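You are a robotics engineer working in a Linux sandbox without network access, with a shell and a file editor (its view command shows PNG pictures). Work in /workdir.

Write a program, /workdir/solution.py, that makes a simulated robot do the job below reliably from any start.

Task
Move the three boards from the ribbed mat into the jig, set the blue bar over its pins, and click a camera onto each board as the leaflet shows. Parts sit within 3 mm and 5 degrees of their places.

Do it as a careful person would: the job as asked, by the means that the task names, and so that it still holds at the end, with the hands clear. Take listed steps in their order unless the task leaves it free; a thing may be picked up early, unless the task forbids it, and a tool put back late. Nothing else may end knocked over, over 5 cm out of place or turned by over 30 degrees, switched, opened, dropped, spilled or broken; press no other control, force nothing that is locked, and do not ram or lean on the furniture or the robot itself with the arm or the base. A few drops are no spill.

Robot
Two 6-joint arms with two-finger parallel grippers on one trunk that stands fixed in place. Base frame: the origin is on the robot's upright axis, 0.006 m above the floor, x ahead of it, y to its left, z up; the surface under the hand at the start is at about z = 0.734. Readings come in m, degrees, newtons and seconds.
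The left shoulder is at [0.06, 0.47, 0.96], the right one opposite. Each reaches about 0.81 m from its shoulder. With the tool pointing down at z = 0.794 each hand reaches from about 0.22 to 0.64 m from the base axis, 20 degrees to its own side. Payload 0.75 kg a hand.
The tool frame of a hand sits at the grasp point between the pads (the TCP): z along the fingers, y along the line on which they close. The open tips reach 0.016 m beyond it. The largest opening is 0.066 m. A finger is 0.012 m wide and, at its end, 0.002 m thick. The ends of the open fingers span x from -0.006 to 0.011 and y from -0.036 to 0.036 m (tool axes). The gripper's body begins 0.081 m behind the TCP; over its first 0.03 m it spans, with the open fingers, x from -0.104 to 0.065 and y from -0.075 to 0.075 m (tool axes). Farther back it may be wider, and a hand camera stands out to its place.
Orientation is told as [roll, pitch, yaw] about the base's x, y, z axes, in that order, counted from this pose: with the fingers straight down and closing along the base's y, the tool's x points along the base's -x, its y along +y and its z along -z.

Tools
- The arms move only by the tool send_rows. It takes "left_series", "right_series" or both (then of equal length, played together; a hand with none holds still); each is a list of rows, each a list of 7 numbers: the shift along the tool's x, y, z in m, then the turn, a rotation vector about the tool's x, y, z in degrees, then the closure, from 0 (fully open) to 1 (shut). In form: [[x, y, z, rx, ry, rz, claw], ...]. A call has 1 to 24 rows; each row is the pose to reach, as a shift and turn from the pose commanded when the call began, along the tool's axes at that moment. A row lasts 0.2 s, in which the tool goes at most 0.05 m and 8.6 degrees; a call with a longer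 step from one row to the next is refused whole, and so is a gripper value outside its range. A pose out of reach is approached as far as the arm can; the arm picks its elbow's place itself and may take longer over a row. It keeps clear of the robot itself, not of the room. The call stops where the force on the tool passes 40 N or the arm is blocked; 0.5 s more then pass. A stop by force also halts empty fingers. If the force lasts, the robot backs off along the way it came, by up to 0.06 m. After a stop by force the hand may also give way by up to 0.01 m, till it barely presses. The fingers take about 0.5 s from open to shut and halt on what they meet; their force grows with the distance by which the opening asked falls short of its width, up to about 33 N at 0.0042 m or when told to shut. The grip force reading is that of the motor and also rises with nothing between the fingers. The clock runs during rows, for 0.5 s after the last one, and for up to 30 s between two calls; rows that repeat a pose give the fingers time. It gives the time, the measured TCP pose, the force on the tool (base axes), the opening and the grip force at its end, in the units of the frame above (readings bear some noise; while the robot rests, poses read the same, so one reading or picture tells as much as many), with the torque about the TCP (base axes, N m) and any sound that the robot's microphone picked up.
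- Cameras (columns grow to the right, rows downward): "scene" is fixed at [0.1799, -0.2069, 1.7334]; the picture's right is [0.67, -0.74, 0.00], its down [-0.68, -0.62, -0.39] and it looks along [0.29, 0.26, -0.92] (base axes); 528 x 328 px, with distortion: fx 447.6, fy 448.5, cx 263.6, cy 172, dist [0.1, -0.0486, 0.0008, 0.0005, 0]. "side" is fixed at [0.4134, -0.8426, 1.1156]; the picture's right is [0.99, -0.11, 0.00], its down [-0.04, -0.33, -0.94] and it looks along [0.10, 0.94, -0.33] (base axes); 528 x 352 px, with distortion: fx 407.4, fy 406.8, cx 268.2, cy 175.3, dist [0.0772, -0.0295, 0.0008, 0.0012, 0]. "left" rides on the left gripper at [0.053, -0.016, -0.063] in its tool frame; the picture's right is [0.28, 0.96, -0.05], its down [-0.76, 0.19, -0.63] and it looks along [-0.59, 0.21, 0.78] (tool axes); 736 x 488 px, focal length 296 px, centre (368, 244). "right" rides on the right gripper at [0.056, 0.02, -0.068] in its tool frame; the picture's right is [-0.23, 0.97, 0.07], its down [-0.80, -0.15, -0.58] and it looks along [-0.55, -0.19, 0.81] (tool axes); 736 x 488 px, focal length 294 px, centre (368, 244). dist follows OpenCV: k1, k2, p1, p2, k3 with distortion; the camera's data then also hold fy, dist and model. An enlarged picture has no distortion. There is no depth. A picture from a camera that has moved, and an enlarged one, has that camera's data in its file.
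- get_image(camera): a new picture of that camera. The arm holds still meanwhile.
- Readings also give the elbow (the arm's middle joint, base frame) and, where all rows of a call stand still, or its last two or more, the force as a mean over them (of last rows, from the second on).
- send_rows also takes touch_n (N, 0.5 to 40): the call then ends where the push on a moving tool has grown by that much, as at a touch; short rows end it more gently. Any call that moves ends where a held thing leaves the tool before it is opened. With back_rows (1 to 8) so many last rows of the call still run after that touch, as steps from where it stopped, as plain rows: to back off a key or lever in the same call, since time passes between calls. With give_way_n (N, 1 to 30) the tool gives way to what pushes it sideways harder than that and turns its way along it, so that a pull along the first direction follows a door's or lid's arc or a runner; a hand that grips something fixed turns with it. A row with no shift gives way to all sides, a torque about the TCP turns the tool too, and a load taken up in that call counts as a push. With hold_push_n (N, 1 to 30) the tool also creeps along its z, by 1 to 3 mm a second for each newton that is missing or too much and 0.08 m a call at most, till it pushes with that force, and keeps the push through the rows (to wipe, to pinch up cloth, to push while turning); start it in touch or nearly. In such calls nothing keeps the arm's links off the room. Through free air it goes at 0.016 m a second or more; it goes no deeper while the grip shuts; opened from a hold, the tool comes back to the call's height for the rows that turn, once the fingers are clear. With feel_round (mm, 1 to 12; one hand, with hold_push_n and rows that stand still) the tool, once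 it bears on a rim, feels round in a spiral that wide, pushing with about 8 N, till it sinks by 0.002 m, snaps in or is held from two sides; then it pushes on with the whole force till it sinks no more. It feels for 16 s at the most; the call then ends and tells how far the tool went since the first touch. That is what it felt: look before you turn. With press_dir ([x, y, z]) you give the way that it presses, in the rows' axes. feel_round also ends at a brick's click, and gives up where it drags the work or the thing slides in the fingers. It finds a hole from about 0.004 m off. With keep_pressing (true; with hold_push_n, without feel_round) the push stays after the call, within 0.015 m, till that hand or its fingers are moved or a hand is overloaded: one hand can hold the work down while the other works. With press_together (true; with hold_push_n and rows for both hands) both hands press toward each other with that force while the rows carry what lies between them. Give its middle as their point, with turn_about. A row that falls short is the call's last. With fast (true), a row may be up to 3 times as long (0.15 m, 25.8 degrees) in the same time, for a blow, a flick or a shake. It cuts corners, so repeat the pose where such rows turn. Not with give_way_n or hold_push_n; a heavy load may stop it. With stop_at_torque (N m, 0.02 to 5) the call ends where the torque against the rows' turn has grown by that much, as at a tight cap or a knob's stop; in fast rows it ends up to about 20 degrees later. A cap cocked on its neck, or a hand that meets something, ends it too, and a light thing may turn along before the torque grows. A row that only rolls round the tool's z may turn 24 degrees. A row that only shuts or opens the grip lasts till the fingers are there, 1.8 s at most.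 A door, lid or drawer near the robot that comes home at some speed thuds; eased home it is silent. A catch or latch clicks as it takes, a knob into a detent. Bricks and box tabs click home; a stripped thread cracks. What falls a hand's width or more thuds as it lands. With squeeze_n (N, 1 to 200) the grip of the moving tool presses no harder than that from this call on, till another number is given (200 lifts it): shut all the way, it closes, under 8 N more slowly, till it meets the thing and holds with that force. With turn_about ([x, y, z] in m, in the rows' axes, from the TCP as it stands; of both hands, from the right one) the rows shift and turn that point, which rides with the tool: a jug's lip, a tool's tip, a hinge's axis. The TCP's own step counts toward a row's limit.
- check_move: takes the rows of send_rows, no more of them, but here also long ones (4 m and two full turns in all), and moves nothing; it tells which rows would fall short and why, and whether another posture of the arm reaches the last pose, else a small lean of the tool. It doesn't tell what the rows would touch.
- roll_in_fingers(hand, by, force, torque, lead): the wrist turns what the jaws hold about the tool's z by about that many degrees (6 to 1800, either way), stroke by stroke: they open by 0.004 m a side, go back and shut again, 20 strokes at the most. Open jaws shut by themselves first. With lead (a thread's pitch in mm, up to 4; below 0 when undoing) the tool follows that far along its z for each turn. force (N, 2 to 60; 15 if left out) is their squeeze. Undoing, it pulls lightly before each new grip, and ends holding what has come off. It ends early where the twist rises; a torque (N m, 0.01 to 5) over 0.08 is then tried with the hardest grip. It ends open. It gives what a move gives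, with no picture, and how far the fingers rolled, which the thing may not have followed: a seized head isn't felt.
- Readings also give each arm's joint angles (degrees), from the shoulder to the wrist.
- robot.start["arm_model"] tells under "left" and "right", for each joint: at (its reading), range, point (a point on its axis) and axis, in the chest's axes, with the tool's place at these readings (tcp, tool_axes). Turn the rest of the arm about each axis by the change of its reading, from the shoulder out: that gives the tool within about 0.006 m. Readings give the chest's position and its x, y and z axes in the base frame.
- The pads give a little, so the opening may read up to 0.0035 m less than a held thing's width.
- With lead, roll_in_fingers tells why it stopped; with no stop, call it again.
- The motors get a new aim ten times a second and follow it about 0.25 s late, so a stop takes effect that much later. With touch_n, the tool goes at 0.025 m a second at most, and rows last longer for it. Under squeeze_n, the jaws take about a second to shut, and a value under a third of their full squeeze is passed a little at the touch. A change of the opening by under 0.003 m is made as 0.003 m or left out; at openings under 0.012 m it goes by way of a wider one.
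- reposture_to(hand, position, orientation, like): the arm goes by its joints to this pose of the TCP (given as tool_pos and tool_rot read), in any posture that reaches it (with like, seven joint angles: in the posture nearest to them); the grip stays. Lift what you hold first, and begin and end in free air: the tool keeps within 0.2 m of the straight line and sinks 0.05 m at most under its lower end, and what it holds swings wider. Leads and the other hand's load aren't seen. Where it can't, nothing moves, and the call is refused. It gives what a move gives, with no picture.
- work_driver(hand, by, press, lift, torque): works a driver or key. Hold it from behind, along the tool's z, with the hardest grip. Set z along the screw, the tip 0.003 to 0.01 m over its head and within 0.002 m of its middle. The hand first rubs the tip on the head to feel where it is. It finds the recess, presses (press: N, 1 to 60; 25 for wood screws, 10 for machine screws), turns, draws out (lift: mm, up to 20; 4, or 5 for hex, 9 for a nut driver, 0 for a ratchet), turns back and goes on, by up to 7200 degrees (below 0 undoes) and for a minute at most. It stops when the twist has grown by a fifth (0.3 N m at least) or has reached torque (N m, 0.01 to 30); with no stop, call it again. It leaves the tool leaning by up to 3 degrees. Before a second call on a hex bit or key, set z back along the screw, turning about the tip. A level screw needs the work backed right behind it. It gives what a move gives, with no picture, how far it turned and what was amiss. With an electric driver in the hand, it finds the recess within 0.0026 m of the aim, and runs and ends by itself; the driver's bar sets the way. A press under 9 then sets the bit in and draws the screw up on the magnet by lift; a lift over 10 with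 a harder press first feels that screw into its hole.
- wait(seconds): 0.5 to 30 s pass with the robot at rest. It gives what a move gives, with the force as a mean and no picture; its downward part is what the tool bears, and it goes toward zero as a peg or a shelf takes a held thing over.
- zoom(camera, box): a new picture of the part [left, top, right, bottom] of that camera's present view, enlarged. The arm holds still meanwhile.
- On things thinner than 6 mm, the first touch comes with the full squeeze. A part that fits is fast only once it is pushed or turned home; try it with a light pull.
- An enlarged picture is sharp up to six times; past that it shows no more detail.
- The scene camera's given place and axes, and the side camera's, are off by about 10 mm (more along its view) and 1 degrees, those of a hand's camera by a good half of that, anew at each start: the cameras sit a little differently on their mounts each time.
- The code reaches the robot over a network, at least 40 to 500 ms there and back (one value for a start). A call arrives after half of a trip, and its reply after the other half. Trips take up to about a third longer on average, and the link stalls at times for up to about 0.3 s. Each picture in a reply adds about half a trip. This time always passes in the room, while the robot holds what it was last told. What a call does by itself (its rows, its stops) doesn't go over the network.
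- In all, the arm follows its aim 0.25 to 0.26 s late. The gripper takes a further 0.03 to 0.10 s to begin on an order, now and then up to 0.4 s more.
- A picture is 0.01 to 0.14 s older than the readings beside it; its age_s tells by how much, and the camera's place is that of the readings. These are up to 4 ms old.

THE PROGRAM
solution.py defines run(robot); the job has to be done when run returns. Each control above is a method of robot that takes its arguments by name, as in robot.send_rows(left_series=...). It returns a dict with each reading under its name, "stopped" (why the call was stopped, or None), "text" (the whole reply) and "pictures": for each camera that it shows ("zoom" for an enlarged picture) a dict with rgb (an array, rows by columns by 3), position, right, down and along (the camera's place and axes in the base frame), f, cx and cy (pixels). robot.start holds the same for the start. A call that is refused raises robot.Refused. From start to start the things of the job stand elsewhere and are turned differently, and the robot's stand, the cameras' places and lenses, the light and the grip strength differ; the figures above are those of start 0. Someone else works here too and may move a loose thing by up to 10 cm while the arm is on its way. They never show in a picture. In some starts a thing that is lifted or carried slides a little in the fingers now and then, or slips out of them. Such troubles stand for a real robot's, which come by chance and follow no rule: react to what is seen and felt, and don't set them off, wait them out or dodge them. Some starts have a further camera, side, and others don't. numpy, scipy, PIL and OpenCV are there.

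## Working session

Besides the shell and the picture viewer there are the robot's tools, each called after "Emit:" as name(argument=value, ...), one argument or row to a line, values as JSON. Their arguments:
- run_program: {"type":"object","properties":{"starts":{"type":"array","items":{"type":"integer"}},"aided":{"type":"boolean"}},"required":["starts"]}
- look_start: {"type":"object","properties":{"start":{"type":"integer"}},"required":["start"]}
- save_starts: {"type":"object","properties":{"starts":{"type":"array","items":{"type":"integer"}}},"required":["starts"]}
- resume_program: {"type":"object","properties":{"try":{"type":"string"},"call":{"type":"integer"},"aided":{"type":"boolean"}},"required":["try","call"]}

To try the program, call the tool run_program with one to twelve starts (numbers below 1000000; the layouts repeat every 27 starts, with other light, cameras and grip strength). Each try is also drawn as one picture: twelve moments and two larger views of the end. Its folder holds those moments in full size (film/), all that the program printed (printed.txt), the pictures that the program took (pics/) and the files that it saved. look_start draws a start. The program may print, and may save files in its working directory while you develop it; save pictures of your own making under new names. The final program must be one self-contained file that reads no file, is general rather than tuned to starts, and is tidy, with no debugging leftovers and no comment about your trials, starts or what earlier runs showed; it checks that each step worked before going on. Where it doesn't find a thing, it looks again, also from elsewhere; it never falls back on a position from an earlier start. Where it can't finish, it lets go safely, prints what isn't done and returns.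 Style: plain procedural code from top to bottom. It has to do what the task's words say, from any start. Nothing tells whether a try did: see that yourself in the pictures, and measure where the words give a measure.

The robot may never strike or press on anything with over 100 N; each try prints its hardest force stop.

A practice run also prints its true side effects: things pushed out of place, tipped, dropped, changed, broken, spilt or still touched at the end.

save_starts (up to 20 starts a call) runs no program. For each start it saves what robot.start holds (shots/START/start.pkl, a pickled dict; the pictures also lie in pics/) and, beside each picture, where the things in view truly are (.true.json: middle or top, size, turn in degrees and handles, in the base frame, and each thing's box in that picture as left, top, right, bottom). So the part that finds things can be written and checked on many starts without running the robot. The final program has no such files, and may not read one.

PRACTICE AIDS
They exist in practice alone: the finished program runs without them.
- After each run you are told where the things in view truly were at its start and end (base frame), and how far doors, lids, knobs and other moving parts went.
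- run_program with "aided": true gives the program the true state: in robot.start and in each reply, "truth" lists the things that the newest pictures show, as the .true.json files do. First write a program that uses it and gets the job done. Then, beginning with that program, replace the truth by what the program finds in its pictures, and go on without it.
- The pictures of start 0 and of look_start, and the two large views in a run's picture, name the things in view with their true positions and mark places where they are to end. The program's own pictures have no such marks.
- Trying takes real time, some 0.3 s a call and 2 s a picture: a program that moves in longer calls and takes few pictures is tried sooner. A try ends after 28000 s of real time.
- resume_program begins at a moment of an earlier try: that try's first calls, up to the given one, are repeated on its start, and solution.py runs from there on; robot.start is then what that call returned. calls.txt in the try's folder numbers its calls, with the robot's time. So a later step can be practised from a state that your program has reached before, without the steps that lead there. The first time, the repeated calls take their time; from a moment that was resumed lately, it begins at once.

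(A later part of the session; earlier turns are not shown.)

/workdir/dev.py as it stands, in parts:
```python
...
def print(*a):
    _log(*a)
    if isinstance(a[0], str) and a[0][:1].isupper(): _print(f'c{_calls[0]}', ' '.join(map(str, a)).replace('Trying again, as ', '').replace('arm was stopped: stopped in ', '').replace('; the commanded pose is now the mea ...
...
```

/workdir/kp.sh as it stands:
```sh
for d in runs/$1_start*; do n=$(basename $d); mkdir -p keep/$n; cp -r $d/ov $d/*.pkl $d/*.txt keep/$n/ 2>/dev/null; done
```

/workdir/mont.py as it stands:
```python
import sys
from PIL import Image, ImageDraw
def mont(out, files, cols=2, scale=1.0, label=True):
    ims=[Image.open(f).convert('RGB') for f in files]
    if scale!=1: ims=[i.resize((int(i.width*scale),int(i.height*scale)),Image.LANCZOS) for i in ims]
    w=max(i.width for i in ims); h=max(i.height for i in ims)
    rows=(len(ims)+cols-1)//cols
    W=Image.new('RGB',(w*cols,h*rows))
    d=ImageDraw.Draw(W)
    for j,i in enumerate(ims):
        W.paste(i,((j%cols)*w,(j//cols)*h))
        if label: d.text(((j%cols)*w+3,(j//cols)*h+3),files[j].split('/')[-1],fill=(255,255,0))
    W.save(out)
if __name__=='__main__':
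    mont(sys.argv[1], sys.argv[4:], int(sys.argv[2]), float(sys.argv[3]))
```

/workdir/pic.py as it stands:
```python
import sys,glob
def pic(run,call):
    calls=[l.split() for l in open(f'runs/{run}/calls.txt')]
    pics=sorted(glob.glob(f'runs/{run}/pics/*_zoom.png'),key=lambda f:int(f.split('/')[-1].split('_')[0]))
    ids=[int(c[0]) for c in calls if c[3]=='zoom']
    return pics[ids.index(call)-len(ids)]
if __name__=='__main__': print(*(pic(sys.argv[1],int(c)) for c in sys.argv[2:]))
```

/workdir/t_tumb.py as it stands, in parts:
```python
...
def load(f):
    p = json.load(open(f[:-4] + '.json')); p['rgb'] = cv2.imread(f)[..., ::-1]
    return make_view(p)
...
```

Emit:
run_program(
  starts=[2124,2125,2126,2127,2128,2129,2130,2131,2132,2133,2134,2135],
)

```text
start 2124: the program ran to its end; ended at 983 s after 493 calls; force stops 0; side effects: none; picture: runs/136_start2124/film.png
truly, at the start (base frame, m): terminal board middle [0.542, 0.242, 0.766], turned 50.0 degrees; terminal board middle [0.498, 0.162, 0.766], turned -135.0 degrees; terminal board middle [0.446, 0.094, 0.766], turned -132.0 degrees; hold-down bar middle [0.367, -0.32, 0.755], turned 92.0 degrees; scanner camera module middle [0.563, -0.422, 0.764], turned 96.0 degrees; scanner camera module middle [0.566, -0.47, 0.764], turned -94.0 degrees; scanner camera module middle [0.618, -0.42, 0.764], turned 90.0 degrees; scanner camera module middle [0.617, -0.469, 0.764], turned 75.0 degrees; third receipt printer middle [0.516, 0.031, 0.778], turned to -0.0 degrees (shut 0.0, open 40.0); ribbed foam mat middle [0.521, 0.14, 0.754], turned -134.0 degrees; second receipt printer middle [0.564, 0.094, 0.778], turned to -0.0 degrees (shut 0.0, open 40.0); first receipt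 printer middle [0.47, 0.305, 0.771], turned to -12.9 degrees (shut 0.0, open 40.0); module rest middle [0.592, -0.445, 0.754], turned -91.0 degrees
truly, at the end (base frame, m): terminal board middle [0.552, -0.125, 0.77], turned -92.0 degrees; terminal board middle [0.549, -0.217, 0.77], turned -92.0 degrees; terminal board middle [0.547, -0.308, 0.77], turned -91.0 degrees; hold-down bar middle [0.502, -0.215, 0.78], turned 88.0 degrees; scanner camera module middle [0.589, -0.225, 0.774], turned -92.0 degrees; scanner camera module middle [0.592, -0.133, 0.774], turned -92.0 degrees; scanner camera module middle [0.618, -0.42, 0.764], turned 90.0 degrees; scanner camera module middle [0.587, -0.316, 0.774], turned -91.0 degrees; module rest middle [0.592, -0.445, 0.754], turned -91.0 degrees; third receipt printer middle [0.641, -0.313, 0.782], turned to -0.0 degrees (shut 0.0, open 40.0)
truly, parts that move: third receipt printer turns from 0 (shut) to 40 (open) degrees: -0 at the start, -85 to 0.2 on the way, -0 at the end; second receipt printer turns from 0 (shut) to 40 (open) degrees: -0 at the start, -85 to 1.1 on the way, -0 at the end; first receipt printer turns from 0 (shut) to 40 (open) degrees: -12.9 at the start, -85 to 0.1 on the way, -0 at the end
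Trying again, as the right arm was stopped: stopped in row 6 (right hand): the held thing left the tool; the commanded pose is now the measured one
Done.

start 2125: the program ran to its end; ended at 1391 s after 563 calls; force stops 0; side effects: none; picture: runs/136_start2125/film.png
truly, at the start (base frame, m): terminal board middle [0.577, 0.315, 0.75], turned 63.0 degrees; terminal board middle [0.566, 0.224, 0.75], turned 82.0 degrees; terminal board middle [0.567, 0.12, 0.75], turned -86.0 degrees; hold-down bar middle [0.298, -0.053, 0.739], turned 36.0 degrees; scanner camera module middle [0.551, -0.269, 0.748], turned -108.0 degrees; scanner camera module middle [0.538, -0.314, 0.748], turned -78.0 degrees; scanner camera module middle [0.603, -0.282, 0.748], turned -102.0 degrees; scanner camera module middle [0.592, -0.328, 0.748], turned 76.0 degrees; second receipt printer middle [0.471, 0.238, 0.755], turned to -12.9 degrees (shut 0.0, open 40.0); module rest middle [0.573, -0.297, 0.738], turned -103.0 degrees; ribbed foam mat middle [0.598, 0.221, 0.738], turned -97.0 degrees; first receipt printer middle [0.492, 0.36, 0.755], turned to -12.9 degrees (shut 0.0, open 40.0); third receipt printer middle [0.661, 0.126, 0.763], turned to -0.0 degrees (shut 0.0, open 40.0)
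truly, at the end (base frame, m): terminal board middle [0.519, -0.08, 0.754], turned -96.0 degrees; terminal board middle [0.51, -0.172, 0.754], turned -96.0 degrees; terminal board middle [0.528, 0.012, 0.754], turned -96.0 degrees; hold-down bar middle [0.472, -0.075, 0.764], turned -96.0 degrees; scanner camera module middle [0.549, -0.183, 0.758], turned -97.0 degrees; scanner camera module middle [0.567, 0.001, 0.758], turned -96.0 degrees; scanner camera module middle [0.558, -0.092, 0.758], turned -97.0 degrees; scanner camera module middle [0.593, -0.328, 0.748], turned 76.0 degrees; module rest middle [0.574, -0.297, 0.738], turned -103.0 degrees
truly, parts that move: second receipt printer turns from 0 (shut) to 40 (open) degrees: -12.9 at the start, -85 to 0.9 on the way, -0 at the end; first receipt printer turns from 0 (shut) to 40 (open) degrees: -12.9 at the start, -85 to 0.4 on the way, -0 at the end; third receipt printer turns from 0 (shut) to 40 (open) degrees: -0 at the start, -85 to -0 on the way, -0 at the end
Trying again, as the right arm was stopped: stopped in row 16 (right hand): the held thing left the tool; the commanded pose is now the measured one
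Trying again, as the right arm was stopped: stopped in row 15 (right hand): the held thing left the tool; the commanded pose is now the measured one
Trying again, as the right arm was stopped: stopped in row 18 (right hand): the held thing left the tool; the commanded pose is now the measured one
Done.

start 2126: the program ran to its end; ended at 1096 s after 507 calls; force stops 0; side effects: none; picture: runs/136_start2126/film.png
truly, at the start (base frame, m): terminal board middle [0.469, 0.413, 0.761], turned 80.0 degrees; terminal board middle [0.458, 0.315, 0.761], turned 81.0 degrees; terminal board middle [0.47, 0.198, 0.76], turned -97.0 degrees; hold-down bar middle [0.313, -0.039, 0.75], turned -76.0 degrees; scanner camera module middle [0.453, -0.266, 0.759], turned -74.0 degrees; scanner camera module middle [0.474, -0.309, 0.759], turned 107.0 degrees; scanner camera module middle [0.498, -0.242, 0.759], turned 111.0 degrees; scanner camera module middle [0.52, -0.286, 0.759], turned -71.0 degrees; second receipt printer middle [0.363, 0.331, 0.766], turned to -12.9 degrees (shut 0.0, open 40.0); third receipt printer middle [0.563, 0.184, 0.771], turned to 0.0 degrees (shut 0.0, open 40.0); module rest middle [0.486, -0.275, 0.749], turned -66.0 degrees; ribbed foam mat middle [0.506, 0.318, 0.748], turned -91.0 degrees; first receipt printer middle [0.375, 0.431, 0.766], turned to -12.9 degrees (shut 0.0, open 40.0)
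truly, at the end (base frame, m): terminal board middle [0.563, -0.106, 0.765], turned -80.0 degrees; terminal board middle [0.548, -0.015, 0.765], turned -80.0 degrees; terminal board middle [0.533, 0.076, 0.765], turned -81.0 degrees; hold-down bar middle [0.5, -0.023, 0.775], turned -81.0 degrees; scanner camera module middle [0.573, 0.075, 0.769], turned -79.0 degrees; scanner camera module middle [0.588, -0.016, 0.769], turned -80.0 degrees; scanner camera module middle [0.604, -0.106, 0.769], turned -80.0 degrees; scanner camera module middle [0.52, -0.286, 0.759], turned -71.0 degrees; ribbed foam mat middle [0.506, 0.318, 0.748], turned -91.0 degrees; module rest middle [0.486, -0.275, 0.749], turned -66.0 degrees
truly, parts that move: second receipt printer turns from 0 (shut) to 40 (open) degrees: -12.9 at the start, -85 to 5.2 on the way, -0 at the end; third receipt printer turns from 0 (shut) to 40 (open) degrees: 0 at the start, -85 to 0.2 on the way, -0 at the end; first receipt printer turns from 0 (shut) to 40 (open) degrees: -12.9 at the start, -85 to 3.9 on the way, -0 at the end
Done.

start 2127: the program ran to its end; ended at 1075 s after 505 calls; force stops 0; side effects: none; picture: runs/136_start2127/film.png
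truly, at the start (base frame, m): terminal board middle [0.466, 0.261, 0.758], turned 80.0 degrees; terminal board middle [0.466, 0.17, 0.758], turned 88.0 degrees; terminal board middle [0.475, 0.061, 0.758], turned 96.0 degrees; hold-down bar middle [0.355, -0.304, 0.747], turned -102.0 degrees; scanner camera module middle [0.454, -0.392, 0.756], turned 66.0 degrees; scanner camera module middle [0.44, -0.441, 0.756], turned -111.0 degrees; scanner camera module middle [0.505, -0.409, 0.756], turned -121.0 degrees; scanner camera module middle [0.489, -0.457, 0.756], turned -109.0 degrees; third receipt printer middle [0.38, 0.052, 0.763], turned to -12.9 degrees (shut 0.0, open 40.0); second receipt printer middle [0.37, 0.175, 0.763], turned to -12.9 degrees (shut 0.0, open 40.0); ribbed foam mat middle [0.507, 0.164, 0.746], turned -94.0 degrees; first receipt printer middle [0.372, 0.279, 0.763], turned to -12.9 degrees (shut 0.0, open 40.0); module rest middle [0.473, -0.424, 0.746], turned -108.0 degrees
truly, at the end (base frame, m): terminal board middle [0.526, -0.079, 0.762], turned -94.0 degrees; terminal board middle [0.513, -0.262, 0.762], turned -94.0 degrees; terminal board middle [0.52, -0.171, 0.762], turned -94.0 degrees; hold-down bar middle [0.472, -0.166, 0.772], turned -94.0 degrees; scanner camera module middle [0.454, -0.392, 0.756], turned 66.0 degrees; scanner camera module middle [0.553, -0.273, 0.766], turned -94.0 degrees; scanner camera module middle [0.565, -0.089, 0.766], turned -94.0 degrees; scanner camera module middle [0.559, -0.181, 0.766], turned -94.0 degrees; module rest middle [0.473, -0.424, 0.746], turned -108.0 degrees; second receipt printer middle [0.607, -0.269, 0.774], turned to -0.0 degrees (shut 0.0, open 40.0)
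truly, parts that move: third receipt printer turns from 0 (shut) to 40 (open) degrees: -12.9 at the start, -85 to 11 on the way, -0 at the end; second receipt printer turns from 0 (shut) to 40 (open) degrees: -12.9 at the start, -85 to 0.6 on the way, -0 at the end; first receipt printer turns from 0 (shut) to 40 (open) degrees: -12.9 at the start, -85 to 2.6 on the way, -0 at the end
Trying again, as the left arm was stopped: stopped in row 15 (left hand): the held thing left the tool; the commanded pose is now the measured one
Trying again, as the right arm was stopped: stopped in row 6 (right hand): the held thing left the tool; the commanded pose is now the measured one
Done.

start 2128: the program ran to its end; ended at 1070 s after 488 calls; force stops 0; side effects: none; picture: runs/136_start2128/film.png
truly, at the start (base frame, m): terminal board middle [0.482, 0.271, 0.759], turned -90.0 degrees; terminal board middle [0.462, 0.185, 0.759], turned 88.0 degrees; terminal board middle [0.486, 0.076, 0.759], turned -88.0 degrees; hold-down bar middle [0.354, -0.195, 0.748], turned 99.0 degrees; scanner camera module middle [0.467, -0.359, 0.757], turned 31.0 degrees; scanner camera module middle [0.418, -0.385, 0.757], turned -141.0 degrees; scanner camera module middle [0.488, -0.402, 0.757], turned 14.0 degrees; scanner camera module middle [0.445, -0.427, 0.757], turned -152.0 degrees; second receipt printer middle [0.366, 0.189, 0.764], turned to -12.9 degrees (shut 0.0, open 40.0); third receipt printer middle [0.58, 0.079, 0.772], turned to -0.0 degrees (shut 0.0, open 40.0); ribbed foam mat middle [0.512, 0.178, 0.747], turned -91.0 degrees; module rest middle [0.455, -0.392, 0.747], turned -151.0 degrees; first receipt printer middle [0.577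, 0.27, 0.772], turned to -0.0 degrees (shut 0.0, open 40.0)
truly, at the end (base frame, m): terminal board middle [0.496, -0.256, 0.763], turned -103.0 degrees; terminal board middle [0.538, -0.077, 0.763], turned -103.0 degrees; terminal board middle [0.517, -0.167, 0.763], turned -103.0 degrees; hold-down bar middle [0.47, -0.155, 0.773], turned -103.0 degrees; scanner camera module middle [0.533, -0.272, 0.767], turned -103.0 degrees; scanner camera module middle [0.575, -0.093, 0.767], turned -103.0 degrees; scanner camera module middle [0.488, -0.402, 0.757], turned 14.0 degrees; scanner camera module middle [0.554, -0.183, 0.767], turned -103.0 degrees; module rest middle [0.455, -0.392, 0.747], turned -151.0 degrees; carton of sim holders middle [0.702, -0.552, 0.877], turned -78.0 degrees; first receipt printer middle [0.588, -0.278, 0.776], turned to -0.0 degrees (shut 0.0, open 40.0); carton of aerial films middle [0.7, -0.548, 0.822], turned -73.0 degrees; carton of coin cells middle [0.699, -0.545, 0.767], turned -68.0 degrees
truly, parts that move: second receipt printer turns from 0 (shut) to 40 (open) degrees: -12.9 at the start, -85 to 0.2 on the way, -0 at the end; third receipt printer turns from 0 (shut) to 40 (open) degrees: -0 at the start, -85 to 0.3 on the way, -0 at the end; first receipt printer turns from 0 (shut) to 40 (open) degrees: -0 at the start, -85 to 0.3 on the way, -0 at the end
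Trying again, as the right arm was stopped: stopped in row 24 (right hand): the held thing left the tool; the commanded pose is now the measured one
Done.

start 2129: the program ran to its end; ended at 1276 s after 634 calls; force stops 0; side effects: none; picture: runs/136_start2129/film.png
truly, at the start (base frame, m): terminal board middle [0.619, 0.233, 0.751], turned -133.0 degrees; terminal board middle [0.542, 0.173, 0.751], turned 33.0 degrees; terminal board middle [0.484, 0.077, 0.751], turned 42.0 degrees; hold-down bar middle [0.36, -0.241, 0.74], turned 93.0 degrees; scanner camera module middle [0.448, -0.419, 0.749], turned -114.0 degrees; scanner camera module middle [0.413, -0.453, 0.749], turned -145.0 degrees; scanner camera module middle [0.489, -0.447, 0.749], turned 30.0 degrees; scanner camera module middle [0.458, -0.485, 0.749], turned -142.0 degrees; third receipt printer middle [0.422, 0.15, 0.756], turned to -12.7 degrees (shut 0.0, open 40.0); module rest middle [0.455, -0.453, 0.739], turned -128.0 degrees; second receipt printer middle [0.491, 0.254, 0.756], turned to -12.9 degrees (shut 0.0, open 40.0); ribbed foam mat middle [0.577, 0.145, 0.738], turned -135.0 degrees; camera leaflet middle [0.778, -0.288, 0.864], turned -99.0 degrees; first receipt printer middle [0.687, 0.168, 0.763], turned to -0.0 degrees (shut 0.0, open 40.0); carton of sim holders middle [0.714, -0.618, 0.869], turned -88.0 degrees; carton of aerial films middle [0.713, -0.614, 0.814], turned -83.0 degrees
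truly, at the end (base frame, m): terminal board middle [0.498, -0.304, 0.755], turned -102.0 degrees; terminal board middle [0.536, -0.124, 0.755], turned -102.0 degrees; terminal board middle [0.516, -0.215, 0.755], turned -102.0 degrees; hold-down bar middle [0.471, -0.204, 0.765], turned 78.0 degrees; scanner camera module middle [0.554, -0.23, 0.759], turned -102.0 degrees; scanner camera module middle [0.535, -0.319, 0.759], turned -102.0 degrees; scanner camera module middle [0.489, -0.447, 0.749], turned 30.0 degrees; scanner camera module middle [0.573, -0.139, 0.759], turned -102.0 degrees; module rest middle [0.455, -0.453, 0.739], turned -128.0 degrees; first receipt printer middle [0.589, -0.327, 0.767], turned to -0.0 degrees (shut 0.0, open 40.0); carton of sim holders middle [0.714, -0.618, 0.869], turned -88.0 degrees; carton of aerial films middle [0.713, -0.614, 0.814], turned -83.0 degrees
truly, parts that move: third receipt printer turns from 0 (shut) to 40 (open) degrees: -12.7 at the start, -85 to 1.5 on the way, -0 at the end; second receipt printer turns from 0 (shut) to 40 (open) degrees: -12.9 at the start, -85 to 0.1 on the way, -0 at the end; first receipt printer turns from 0 (shut) to 40 (open) degrees: -0 at the start, -85 to 8.5 on the way, -0 at the end
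Trying again, as the board is not seen on its seat
Trying again, as the board was not seen where it was expected
Trying again, as the jig was not seen where it was expected
Trying again, as the camera is not seen on its seat
Done.

start 2130: the program ran to its end; ended at 1539 s after 704 calls; force stops 0; side effects: none; picture: runs/136_start2130/film.png
truly, at the start (base frame, m): terminal board middle [0.526, 0.36, 0.752], turned 95.0 degrees; terminal board middle [0.563, 0.25, 0.752], turned 99.0 degrees; terminal board middle [0.544, 0.154, 0.752], turned -71.0 degrees; hold-down bar middle [0.38, -0.06, 0.741], turned -93.0 degrees; scanner camera module middle [0.461, -0.276, 0.75], turned -137.0 degrees; scanner camera module middle [0.422, -0.308, 0.75], turned -141.0 degrees; scanner camera module middle [0.495, -0.311, 0.75], turned 38.0 degrees; scanner camera module middle [0.457, -0.346, 0.75], turned -153.0 degrees; second receipt printer middle [0.467, 0.237, 0.757], turned to -12.9 degrees (shut 0.0, open 40.0); module rest middle [0.459, -0.31, 0.74], turned -138.0 degrees; first receipt printer middle [0.431, 0.351, 0.757], turned to -12.9 degrees (shut 0.0, open 40.0); third receipt printer middle [0.633, 0.185, 0.764], turned to 0.0 degrees (shut 0.0, open 40.0); ribbed foam mat middle [0.584, 0.256, 0.739], turned -86.0 degrees
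truly, at the end (base frame, m): terminal board middle [0.561, 0.013, 0.756], turned -85.0 degrees; terminal board middle [0.569, -0.079, 0.756], turned -85.0 degrees; terminal board middle [0.576, -0.171, 0.756], turned -86.0 degrees; hold-down bar middle [0.52, -0.084, 0.766], turned -85.0 degrees; scanner camera module middle [0.601, 0.008, 0.76], turned -88.0 degrees; scanner camera module middle [0.609, -0.083, 0.76], turned -85.0 degrees; scanner camera module middle [0.617, -0.175, 0.76], turned -86.0 degrees; scanner camera module middle [0.475, -0.296, 0.743], turned 153.0 degrees; module rest middle [0.459, -0.31, 0.74], turned -138.0 degrees
truly, parts that move: second receipt printer turns from 0 (shut) to 40 (open) degrees: -12.9 at the start, -85 to 0.2 on the way, -0 at the end; first receipt printer turns from 0 (shut) to 40 (open) degrees: -12.9 at the start, -85 to 0.6 on the way, -0 at the end; third receipt printer turns from 0 (shut) to 40 (open) degrees: 0 at the start, -85 to 2.5 on the way, -0 at the end
Trying again, as the board was not seen where it was expected
Trying again, as the right arm was stopped: stopped in row 4 (right hand): the held thing left the tool; the commanded pose is now the measured one
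Trying again, as the right arm was stopped: stopped in row 6 (right hand): the held thing left the tool; the commanded pose is now the measured one
A camera was not found again near where it was lost.
Done.

start 2131: the program ran to its end; ended at 1247 s after 646 calls; force stops 0; side effects: none; picture: runs/136_start2131/film.png
truly, at the start (base frame, m): terminal board middle [0.507, 0.274, 0.761], turned 63.0 degrees; terminal board middle [0.464, 0.189, 0.761], turned 81.0 degrees; terminal board middle [0.466, 0.077, 0.761], turned 82.0 degrees; hold-down bar middle [0.332, -0.301, 0.75], turned 74.0 degrees; scanner camera module middle [0.479, -0.419, 0.759], turned 106.0 degrees; scanner camera module middle [0.495, -0.467, 0.759], turned -74.0 degrees; scanner camera module middle [0.533, -0.402, 0.759], turned -88.0 degrees; scanner camera module middle [0.539, -0.448, 0.759], turned 97.0 degrees; third receipt printer middle [0.371, 0.091, 0.766], turned to -12.9 degrees (shut 0.0, open 40.0); second receipt printer middle [0.37, 0.205, 0.766], turned to -12.9 degrees (shut 0.0, open 40.0); ribbed foam mat middle [0.508, 0.168, 0.749], turned -111.0 degrees; first receipt printer middle [0.422, 0.319, 0.766], turned to -12.9 degrees (shut 0.0, open 40.0); module rest middle [0.512, -0.434, 0.749], turned -71.0 degrees
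truly, at the end (base frame, m): terminal board middle [0.515, -0.19, 0.765], turned -97.0 degrees; terminal board middle [0.527, -0.098, 0.765], turned -97.0 degrees; terminal board middle [0.504, -0.282, 0.765], turned -97.0 degrees; hold-down bar middle [0.468, -0.183, 0.775], turned 83.0 degrees; scanner camera module middle [0.565, -0.111, 0.769], turned -98.0 degrees; scanner camera module middle [0.554, -0.203, 0.769], turned -97.0 degrees; scanner camera module middle [0.542, -0.294, 0.769], turned -97.0 degrees; scanner camera module middle [0.52, -0.46, 0.754], turned -114.0 degrees; module rest middle [0.512, -0.434, 0.749], turned -71.0 degrees; third receipt printer middle [0.597, -0.291, 0.777], turned to -0.0 degrees (shut 0.0, open 40.0)
truly, parts that move: third receipt printer turns from 0 (shut) to 40 (open) degrees: -12.9 at the start, -85 to 2.5 on the way, -0 at the end; second receipt printer turns from 0 (shut) to 40 (open) degrees: -12.9 at the start, -85 to 4.1 on the way, -0 at the end; first receipt printer turns from 0 (shut) to 40 (open) degrees: -12.9 at the start, -85 to 10.7 on the way, -0 at the end
Trying again, as the board was not seen where it was expected
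Trying again, as the jig was not seen where it was expected
Trying again, as the jig was not seen where it was expected
Trying again, as the right arm was stopped: stopped in row 12 (right hand): the held thing left the tool; the commanded pose is now the measured one
A camera was not found again near where it was lost.
Done.

start 2132: the program ran to its end; ended at 1306 s after 622 calls; force stops 0; side effects: none; picture: runs/136_start2132/film.png
truly, at the start (base frame, m): terminal board middle [0.376, 0.375, 0.76], turned 92.0 degrees; terminal board middle [0.395, 0.284, 0.76], turned 99.0 degrees; terminal board middle [0.418, 0.162, 0.76], turned 111.0 degrees; hold-down bar middle [0.406, -0.052, 0.749], turned -87.0 degrees; scanner camera module middle [0.479, -0.276, 0.758], turned -85.0 degrees; scanner camera module middle [0.497, -0.324, 0.758], turned -74.0 degrees; scanner camera module middle [0.531, -0.26, 0.758], turned -81.0 degrees; scanner camera module middle [0.546, -0.307, 0.758], turned -72.0 degrees; third receipt printer middle [0.328, 0.129, 0.765], turned to -12.8 degrees (shut 0.0, open 40.0); second receipt printer middle [0.3, 0.27, 0.765], turned to -12.9 degrees (shut 0.0, open 40.0); ribbed foam mat middle [0.421, 0.278, 0.747], turned -81.0 degrees; first receipt printer middle [0.28, 0.373, 0.765], turned to -12.8 degrees (shut 0.0, open 40.0); module rest middle [0.514, -0.291, 0.748], turned -71.0 degrees
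truly, at the end (base frame, m): terminal board middle [0.544, 0.086, 0.764], turned -86.0 degrees; terminal board middle [0.557, -0.097, 0.764], turned -86.0 degrees; terminal board middle [0.55, -0.006, 0.764], turned -87.0 degrees; hold-down bar middle [0.502, -0.009, 0.774], turned -86.0 degrees; scanner camera module middle [0.584, 0.082, 0.768], turned -85.0 degrees; scanner camera module middle [0.497, -0.324, 0.758], turned -74.0 degrees; scanner camera module middle [0.591, -0.011, 0.768], turned -75.0 degrees; scanner camera module middle [0.597, -0.102, 0.768], turned -86.0 degrees; ribbed foam mat middle [0.422, 0.278, 0.747], turned -81.0 degrees; module rest middle [0.514, -0.291, 0.748], turned -71.0 degrees
truly, parts that move: third receipt printer turns from 0 (shut) to 40 (open) degrees: -12.8 at the start, -85 to 0.9 on the way, -0 at the end; second receipt printer turns from 0 (shut) to 40 (open) degrees: -12.9 at the start, -85 to 0.9 on the way, -0 at the end; first receipt printer turns from 0 (shut) to 40 (open) degrees: -12.8 at the start, -85 to 0.3 on the way, -0 at the end
Trying again, as the bar was not seen where it was expected
Trying again, as the camera is not seen on its seat
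Trying again, as the camera is not in the fingers
Trying again, as the camera is not in the fingers
Trying again, as the camera snapped in under the closing fingers
Not done: camera 2

start 2133: the program ran to its end; ended at 1058 s after 503 calls; force stops 0; side effects: none; picture: runs/136_start2133/film.png
truly, at the start (base frame, m): terminal board middle [0.418, 0.369, 0.754], turned 130.0 degrees; terminal board middle [0.481, 0.261, 0.754], turned -63.0 degrees; terminal board middle [0.5, 0.171, 0.754], turned -72.0 degrees; hold-down bar middle [0.375, -0.146, 0.743], turned 93.0 degrees; scanner camera module middle [0.503, -0.333, 0.752], turned -68.0 degrees; scanner camera module middle [0.519, -0.378, 0.752], turned -57.0 degrees; scanner camera module middle [0.551, -0.315, 0.752], turned -69.0 degrees; scanner camera module middle [0.567, -0.36, 0.752], turned 95.0 degrees; first receipt printer middle [0.343, 0.309, 0.759], turned to -12.9 degrees (shut 0.0, open 40.0); ribbed foam mat middle [0.49, 0.283, 0.741], turned -63.0 degrees; third receipt printer middle [0.59, 0.2, 0.766], turned to 0.0 degrees (shut 0.0, open 40.0); second receipt printer middle [0.566, 0.302, 0.766], turned to 0.0 degrees (shut 0.0, open 40.0); module rest middle [0.535, -0.344, 0.742], turned -70.0 degrees; carton of foam pads middle [0.716, 0.436, 0.872], turned -120.0 degrees
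truly, at the end (base frame, m): terminal board middle [0.549, -0.003, 0.758], turned -78.0 degrees; terminal board middle [0.589, -0.183, 0.758], turned -77.0 degrees; terminal board middle [0.569, -0.094, 0.758], turned -77.0 degrees; hold-down bar middle [0.522, -0.103, 0.768], turned 103.0 degrees; scanner camera module middle [0.503, -0.332, 0.752], turned -68.0 degrees; scanner camera module middle [0.59, -0.002, 0.762], turned -76.0 degrees; scanner camera module middle [0.609, -0.092, 0.762], turned -77.0 degrees; scanner camera module middle [0.629, -0.182, 0.762], turned -77.0 degrees; module rest middle [0.535, -0.344, 0.742], turned -70.0 degrees; ribbed foam mat middle [0.49, 0.283, 0.741], turned -63.0 degrees; carton of foam pads middle [0.716, 0.436, 0.872], turned -120.0 degrees; carton of dome sheets middle [0.717, 0.44, 0.817], turned -115.0 degrees
truly, parts that move: first receipt printer turns from 0 (shut) to 40 (open) degrees: -12.9 at the start, -85 to 1 on the way, -0 at the end; third receipt printer turns from 0 (shut) to 40 (open) degrees: 0 at the start, -85 to 1.4 on the way, -0 at the end; second receipt printer turns from 0 (shut) to 40 (open) degrees: 0 at the start, -85 to 1.1 on the way, -0 at the end
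Done.

start 2134: the program ran to its end; ended at 1114 s after 504 calls; force stops 0; side effects: none; picture: runs/136_start2134/film.png
truly, at the start (base frame, m): terminal board middle [0.411, 0.338, 0.768], turned -77.0 degrees; terminal board middle [0.417, 0.236, 0.768], turned 95.0 degrees; terminal board middle [0.432, 0.141, 0.768], turned -83.0 degrees; hold-down bar middle [0.378, -0.149, 0.757], turned -116.0 degrees; scanner camera module middle [0.562, -0.287, 0.766], turned 123.0 degrees; scanner camera module middle [0.595, -0.331, 0.766], turned -43.0 degrees; scanner camera module middle [0.611, -0.255, 0.766], turned -57.0 degrees; scanner camera module middle [0.636, -0.3, 0.766], turned -58.0 degrees; second receipt printer middle [0.322, 0.228, 0.773], turned to -12.9 degrees (shut 0.0, open 40.0); third receipt printer middle [0.526, 0.151, 0.781], turned to 0.0 degrees (shut 0.0, open 40.0); ribbed foam mat middle [0.46, 0.254, 0.756], turned -79.0 degrees; first receipt printer middle [0.503, 0.358, 0.781], turned to -0.0 degrees (shut 0.0, open 40.0)
truly, at the end (base frame, m): terminal board middle [0.557, -0.053, 0.772], turned -85.0 degrees; terminal board middle [0.565, -0.144, 0.772], turned -85.0 degrees; terminal board middle [0.549, 0.039, 0.772], turned -85.0 degrees; hold-down bar middle [0.51, -0.056, 0.782], turned -85.0 degrees; scanner camera module middle [0.589, 0.035, 0.776], turned -86.0 degrees; scanner camera module middle [0.597, -0.057, 0.776], turned -85.0 degrees; scanner camera module middle [0.611, -0.255, 0.766], turned -57.0 degrees; scanner camera module middle [0.606, -0.148, 0.776], turned -85.0 degrees; ribbed foam mat middle [0.461, 0.254, 0.756], turned -79.0 degrees; module rest middle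 [0.6, -0.292, 0.756], turned -57.0 degrees
truly, parts that move: second receipt printer turns from 0 (shut) to 40 (open) degrees: -12.9 at the start, -85 to 2.5 on the way, -0 at the end; third receipt printer turns from 0 (shut) to 40 (open) degrees: 0 at the start, -85 to 0 on the way, -0 at the end; first receipt printer turns from 0 (shut) to 40 (open) degrees: -0 at the start, -85 to 2.2 on the way, -0 at the end
Done.

start 2135: the program ran to its end; ended at 999 s after 488 calls; force stops 0; side effects: none; picture: runs/136_start2135/film.png
truly, at the start (base frame, m): terminal board middle [0.563, 0.262, 0.758], turned -89.0 degrees; terminal board middle [0.557, 0.159, 0.758], turned 68.0 degrees; terminal board middle [0.534, 0.057, 0.758], turned 75.0 degrees; hold-down bar middle [0.368, 0.008, 0.747], turned 93.0 degrees; scanner camera module middle [0.372, -0.349, 0.756], turned 103.0 degrees; scanner camera module middle [0.376, -0.397, 0.756], turned 76.0 degrees; scanner camera module middle [0.424, -0.35, 0.756], turned -87.0 degrees; scanner camera module middle [0.425, -0.398, 0.756], turned -89.0 degrees; third receipt printer middle [0.441, 0.083, 0.763], turned to -12.8 degrees (shut 0.0, open 40.0); module rest middle [0.399, -0.373, 0.746], turned -88.0 degrees; second receipt printer middle [0.468, 0.196, 0.763], turned to -12.9 degrees (shut 0.0, open 40.0); ribbed foam mat middle [0.575, 0.158, 0.745], turned -107.0 degrees
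truly, at the end (base frame, m): terminal board middle [0.528, -0.058, 0.762], turned -97.0 degrees; terminal board middle [0.516, -0.149, 0.762], turned -97.0 degrees; terminal board middle [0.505, -0.24, 0.762], turned -98.0 degrees; hold-down bar middle [0.469, -0.143, 0.772], turned 83.0 degrees; scanner camera module middle [0.566, -0.07, 0.766], turned -97.0 degrees; scanner camera module middle [0.543, -0.253, 0.766], turned -98.0 degrees; scanner camera module middle [0.555, -0.162, 0.766], turned -97.0 degrees; scanner camera module middle [0.425, -0.398, 0.756], turned -89.0 degrees; module rest middle [0.399, -0.373, 0.746], turned -88.0 degrees; third receipt printer middle [0.598, -0.254, 0.774], turned to -0.0 degrees (shut 0.0, open 40.0)
truly, parts that move: third receipt printer turns from 0 (shut) to 40 (open) degrees: -12.8 at the start, -85 to 1 on the way, -0 at the end; second receipt printer turns from 0 (shut) to 40 (open) degrees: -12.9 at the start, -85 to 0.9 on the way, -0 at the end; first receipt printer turns from 0 (shut) to 40 (open) degrees: 0 at the start, -85 to 2.3 on the way, -0 at the end
Trying again, as the board was not seen where it was expected
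Done.
```

```bash
cd /workdir; sh kp.sh 136; cat > lst.py <<'EOF'
import json, sys
from pic import pic
run, a, b = sys.argv[1], int(sys.argv[2]), int(sys.argv[3]); last = None
for l in open(f'runs/{run}/calls.txt'):
    c = l.split()
    if a <= int(c[0]) <= b:
        if c[3] == 'reposture_to': print(f'R{c[0]}', end=' ')
        if c[3] == 'zoom' and len(sys.argv) < 5:
            p = json.load(open(pic(run, int(c[0]))[:-4] + '.json')); s = str([round(1000 * x) for x in p['position']]).replace(' ', '')
            if s != last: print(f"c{c[0]}{s}", end=' ')
            last = s
print()
EOF
for s in 2130 2131 2132; do python lst.py 136_start$s 4 999 r; done; for s in 2130 2131; do R=$(python lst.py 136_start$s 4 999 r | awk '{print substr($NF,2)}'); python lst.py 136_start$s $R $((R+45)); done
```

```text
R224 R325 R565 
R60 R83 R308 R320 R462 
R239 R436 R481 R524 R564 
R565 c568[430,-273,963] c571[429,-346,963] c573[435,-192,963] c606[341,-279,967] c608[496,-277,961] 
R462 c464[459,-422,974] c466[469,-501,972] c492[454,-346,971] c500[455,-346,971] c502[366,-423,974] c504[543,-423,970] 
```

```bash
cd /workdir && for s in "2130 568 569 571 573" "2131 464 466 467 468 492"; do set -- $s; r=136_start$1; shift; mkdir -p keep/$r/pics; for c in "$@"; do f=$(python pic.py $r $c 2>/dev/null) && cp $f keep/$r/pics/c$c.png && cp ${f%.png}.json keep/$r/pics/c$c.json; done; done; sed -n '566,610p' runs/136_start2130/calls.txt | awk '{printf "%s%s ", $1, substr($4,1,1)}'; echo; sed -n '463,505p' runs/136_start2131/calls.txt | awk '{printf "%s%s ", $1, substr($4,1,1)}'; python mont.py v/a.png 2 0.9 keep/136_start2130/pics/c568.png keep/136_start2131/pics/c464.png
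```

```text
566s 567s 568z 569z 570s 571z 572s 573z 574z 575z 576z 577z 578z 579z 580z 581z 582z 583z 584z 585z 586z 587z 588z 589z 590z 591z 592z 593z 594z 595z 596z 597z 598z 599z 600z 601z 602z 603z 604z 605s 606z 607s 608z 609z 610s 
463s 464z 465s 466z 467z 468z 469z 470z 471z 472z 473z 474z 475z 476z 477z 478z 479z 480z 481z 482z 483z 484z 485z 486z 487z 488z 489z 490z 491s 492z 493z 494z 495z 496z 497z 498z 499z 500z 501s 502z 503s 504z 505z 
```

View /workdir/v/a.png

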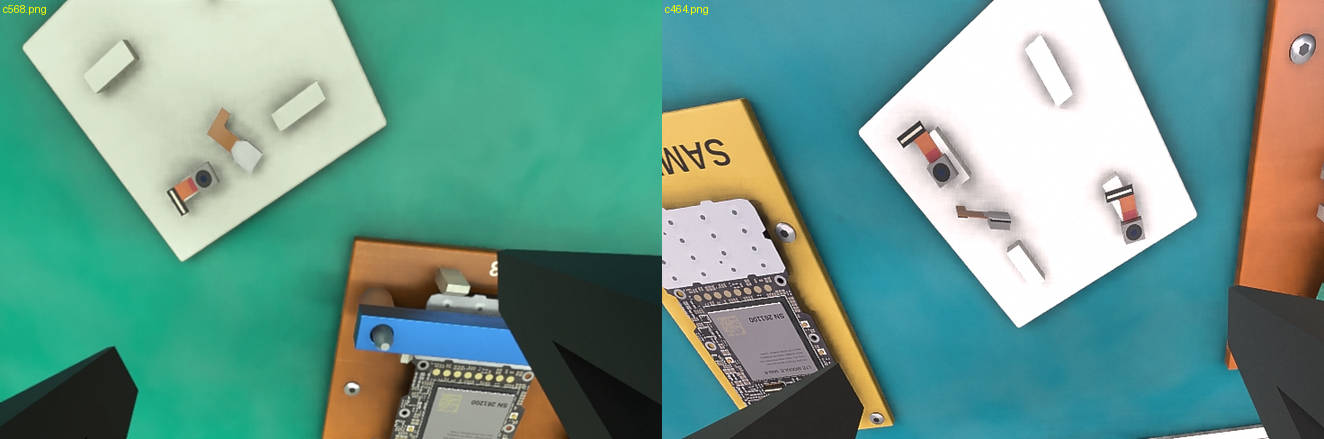

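```bash
cd /workdir && cmp solution.py solution_136.py && echo same && wc -l solution.py job.py vis.py mot.py && ls keep/136_start2130/pics | tail -30
```

```text
same
  1638 solution.py
   994 job.py
   396 vis.py
   248 mot.py
  3276 total
c568.json
c568.png
c569.json
c569.png
c571.json
c571.png
c573.json
c573.png
```

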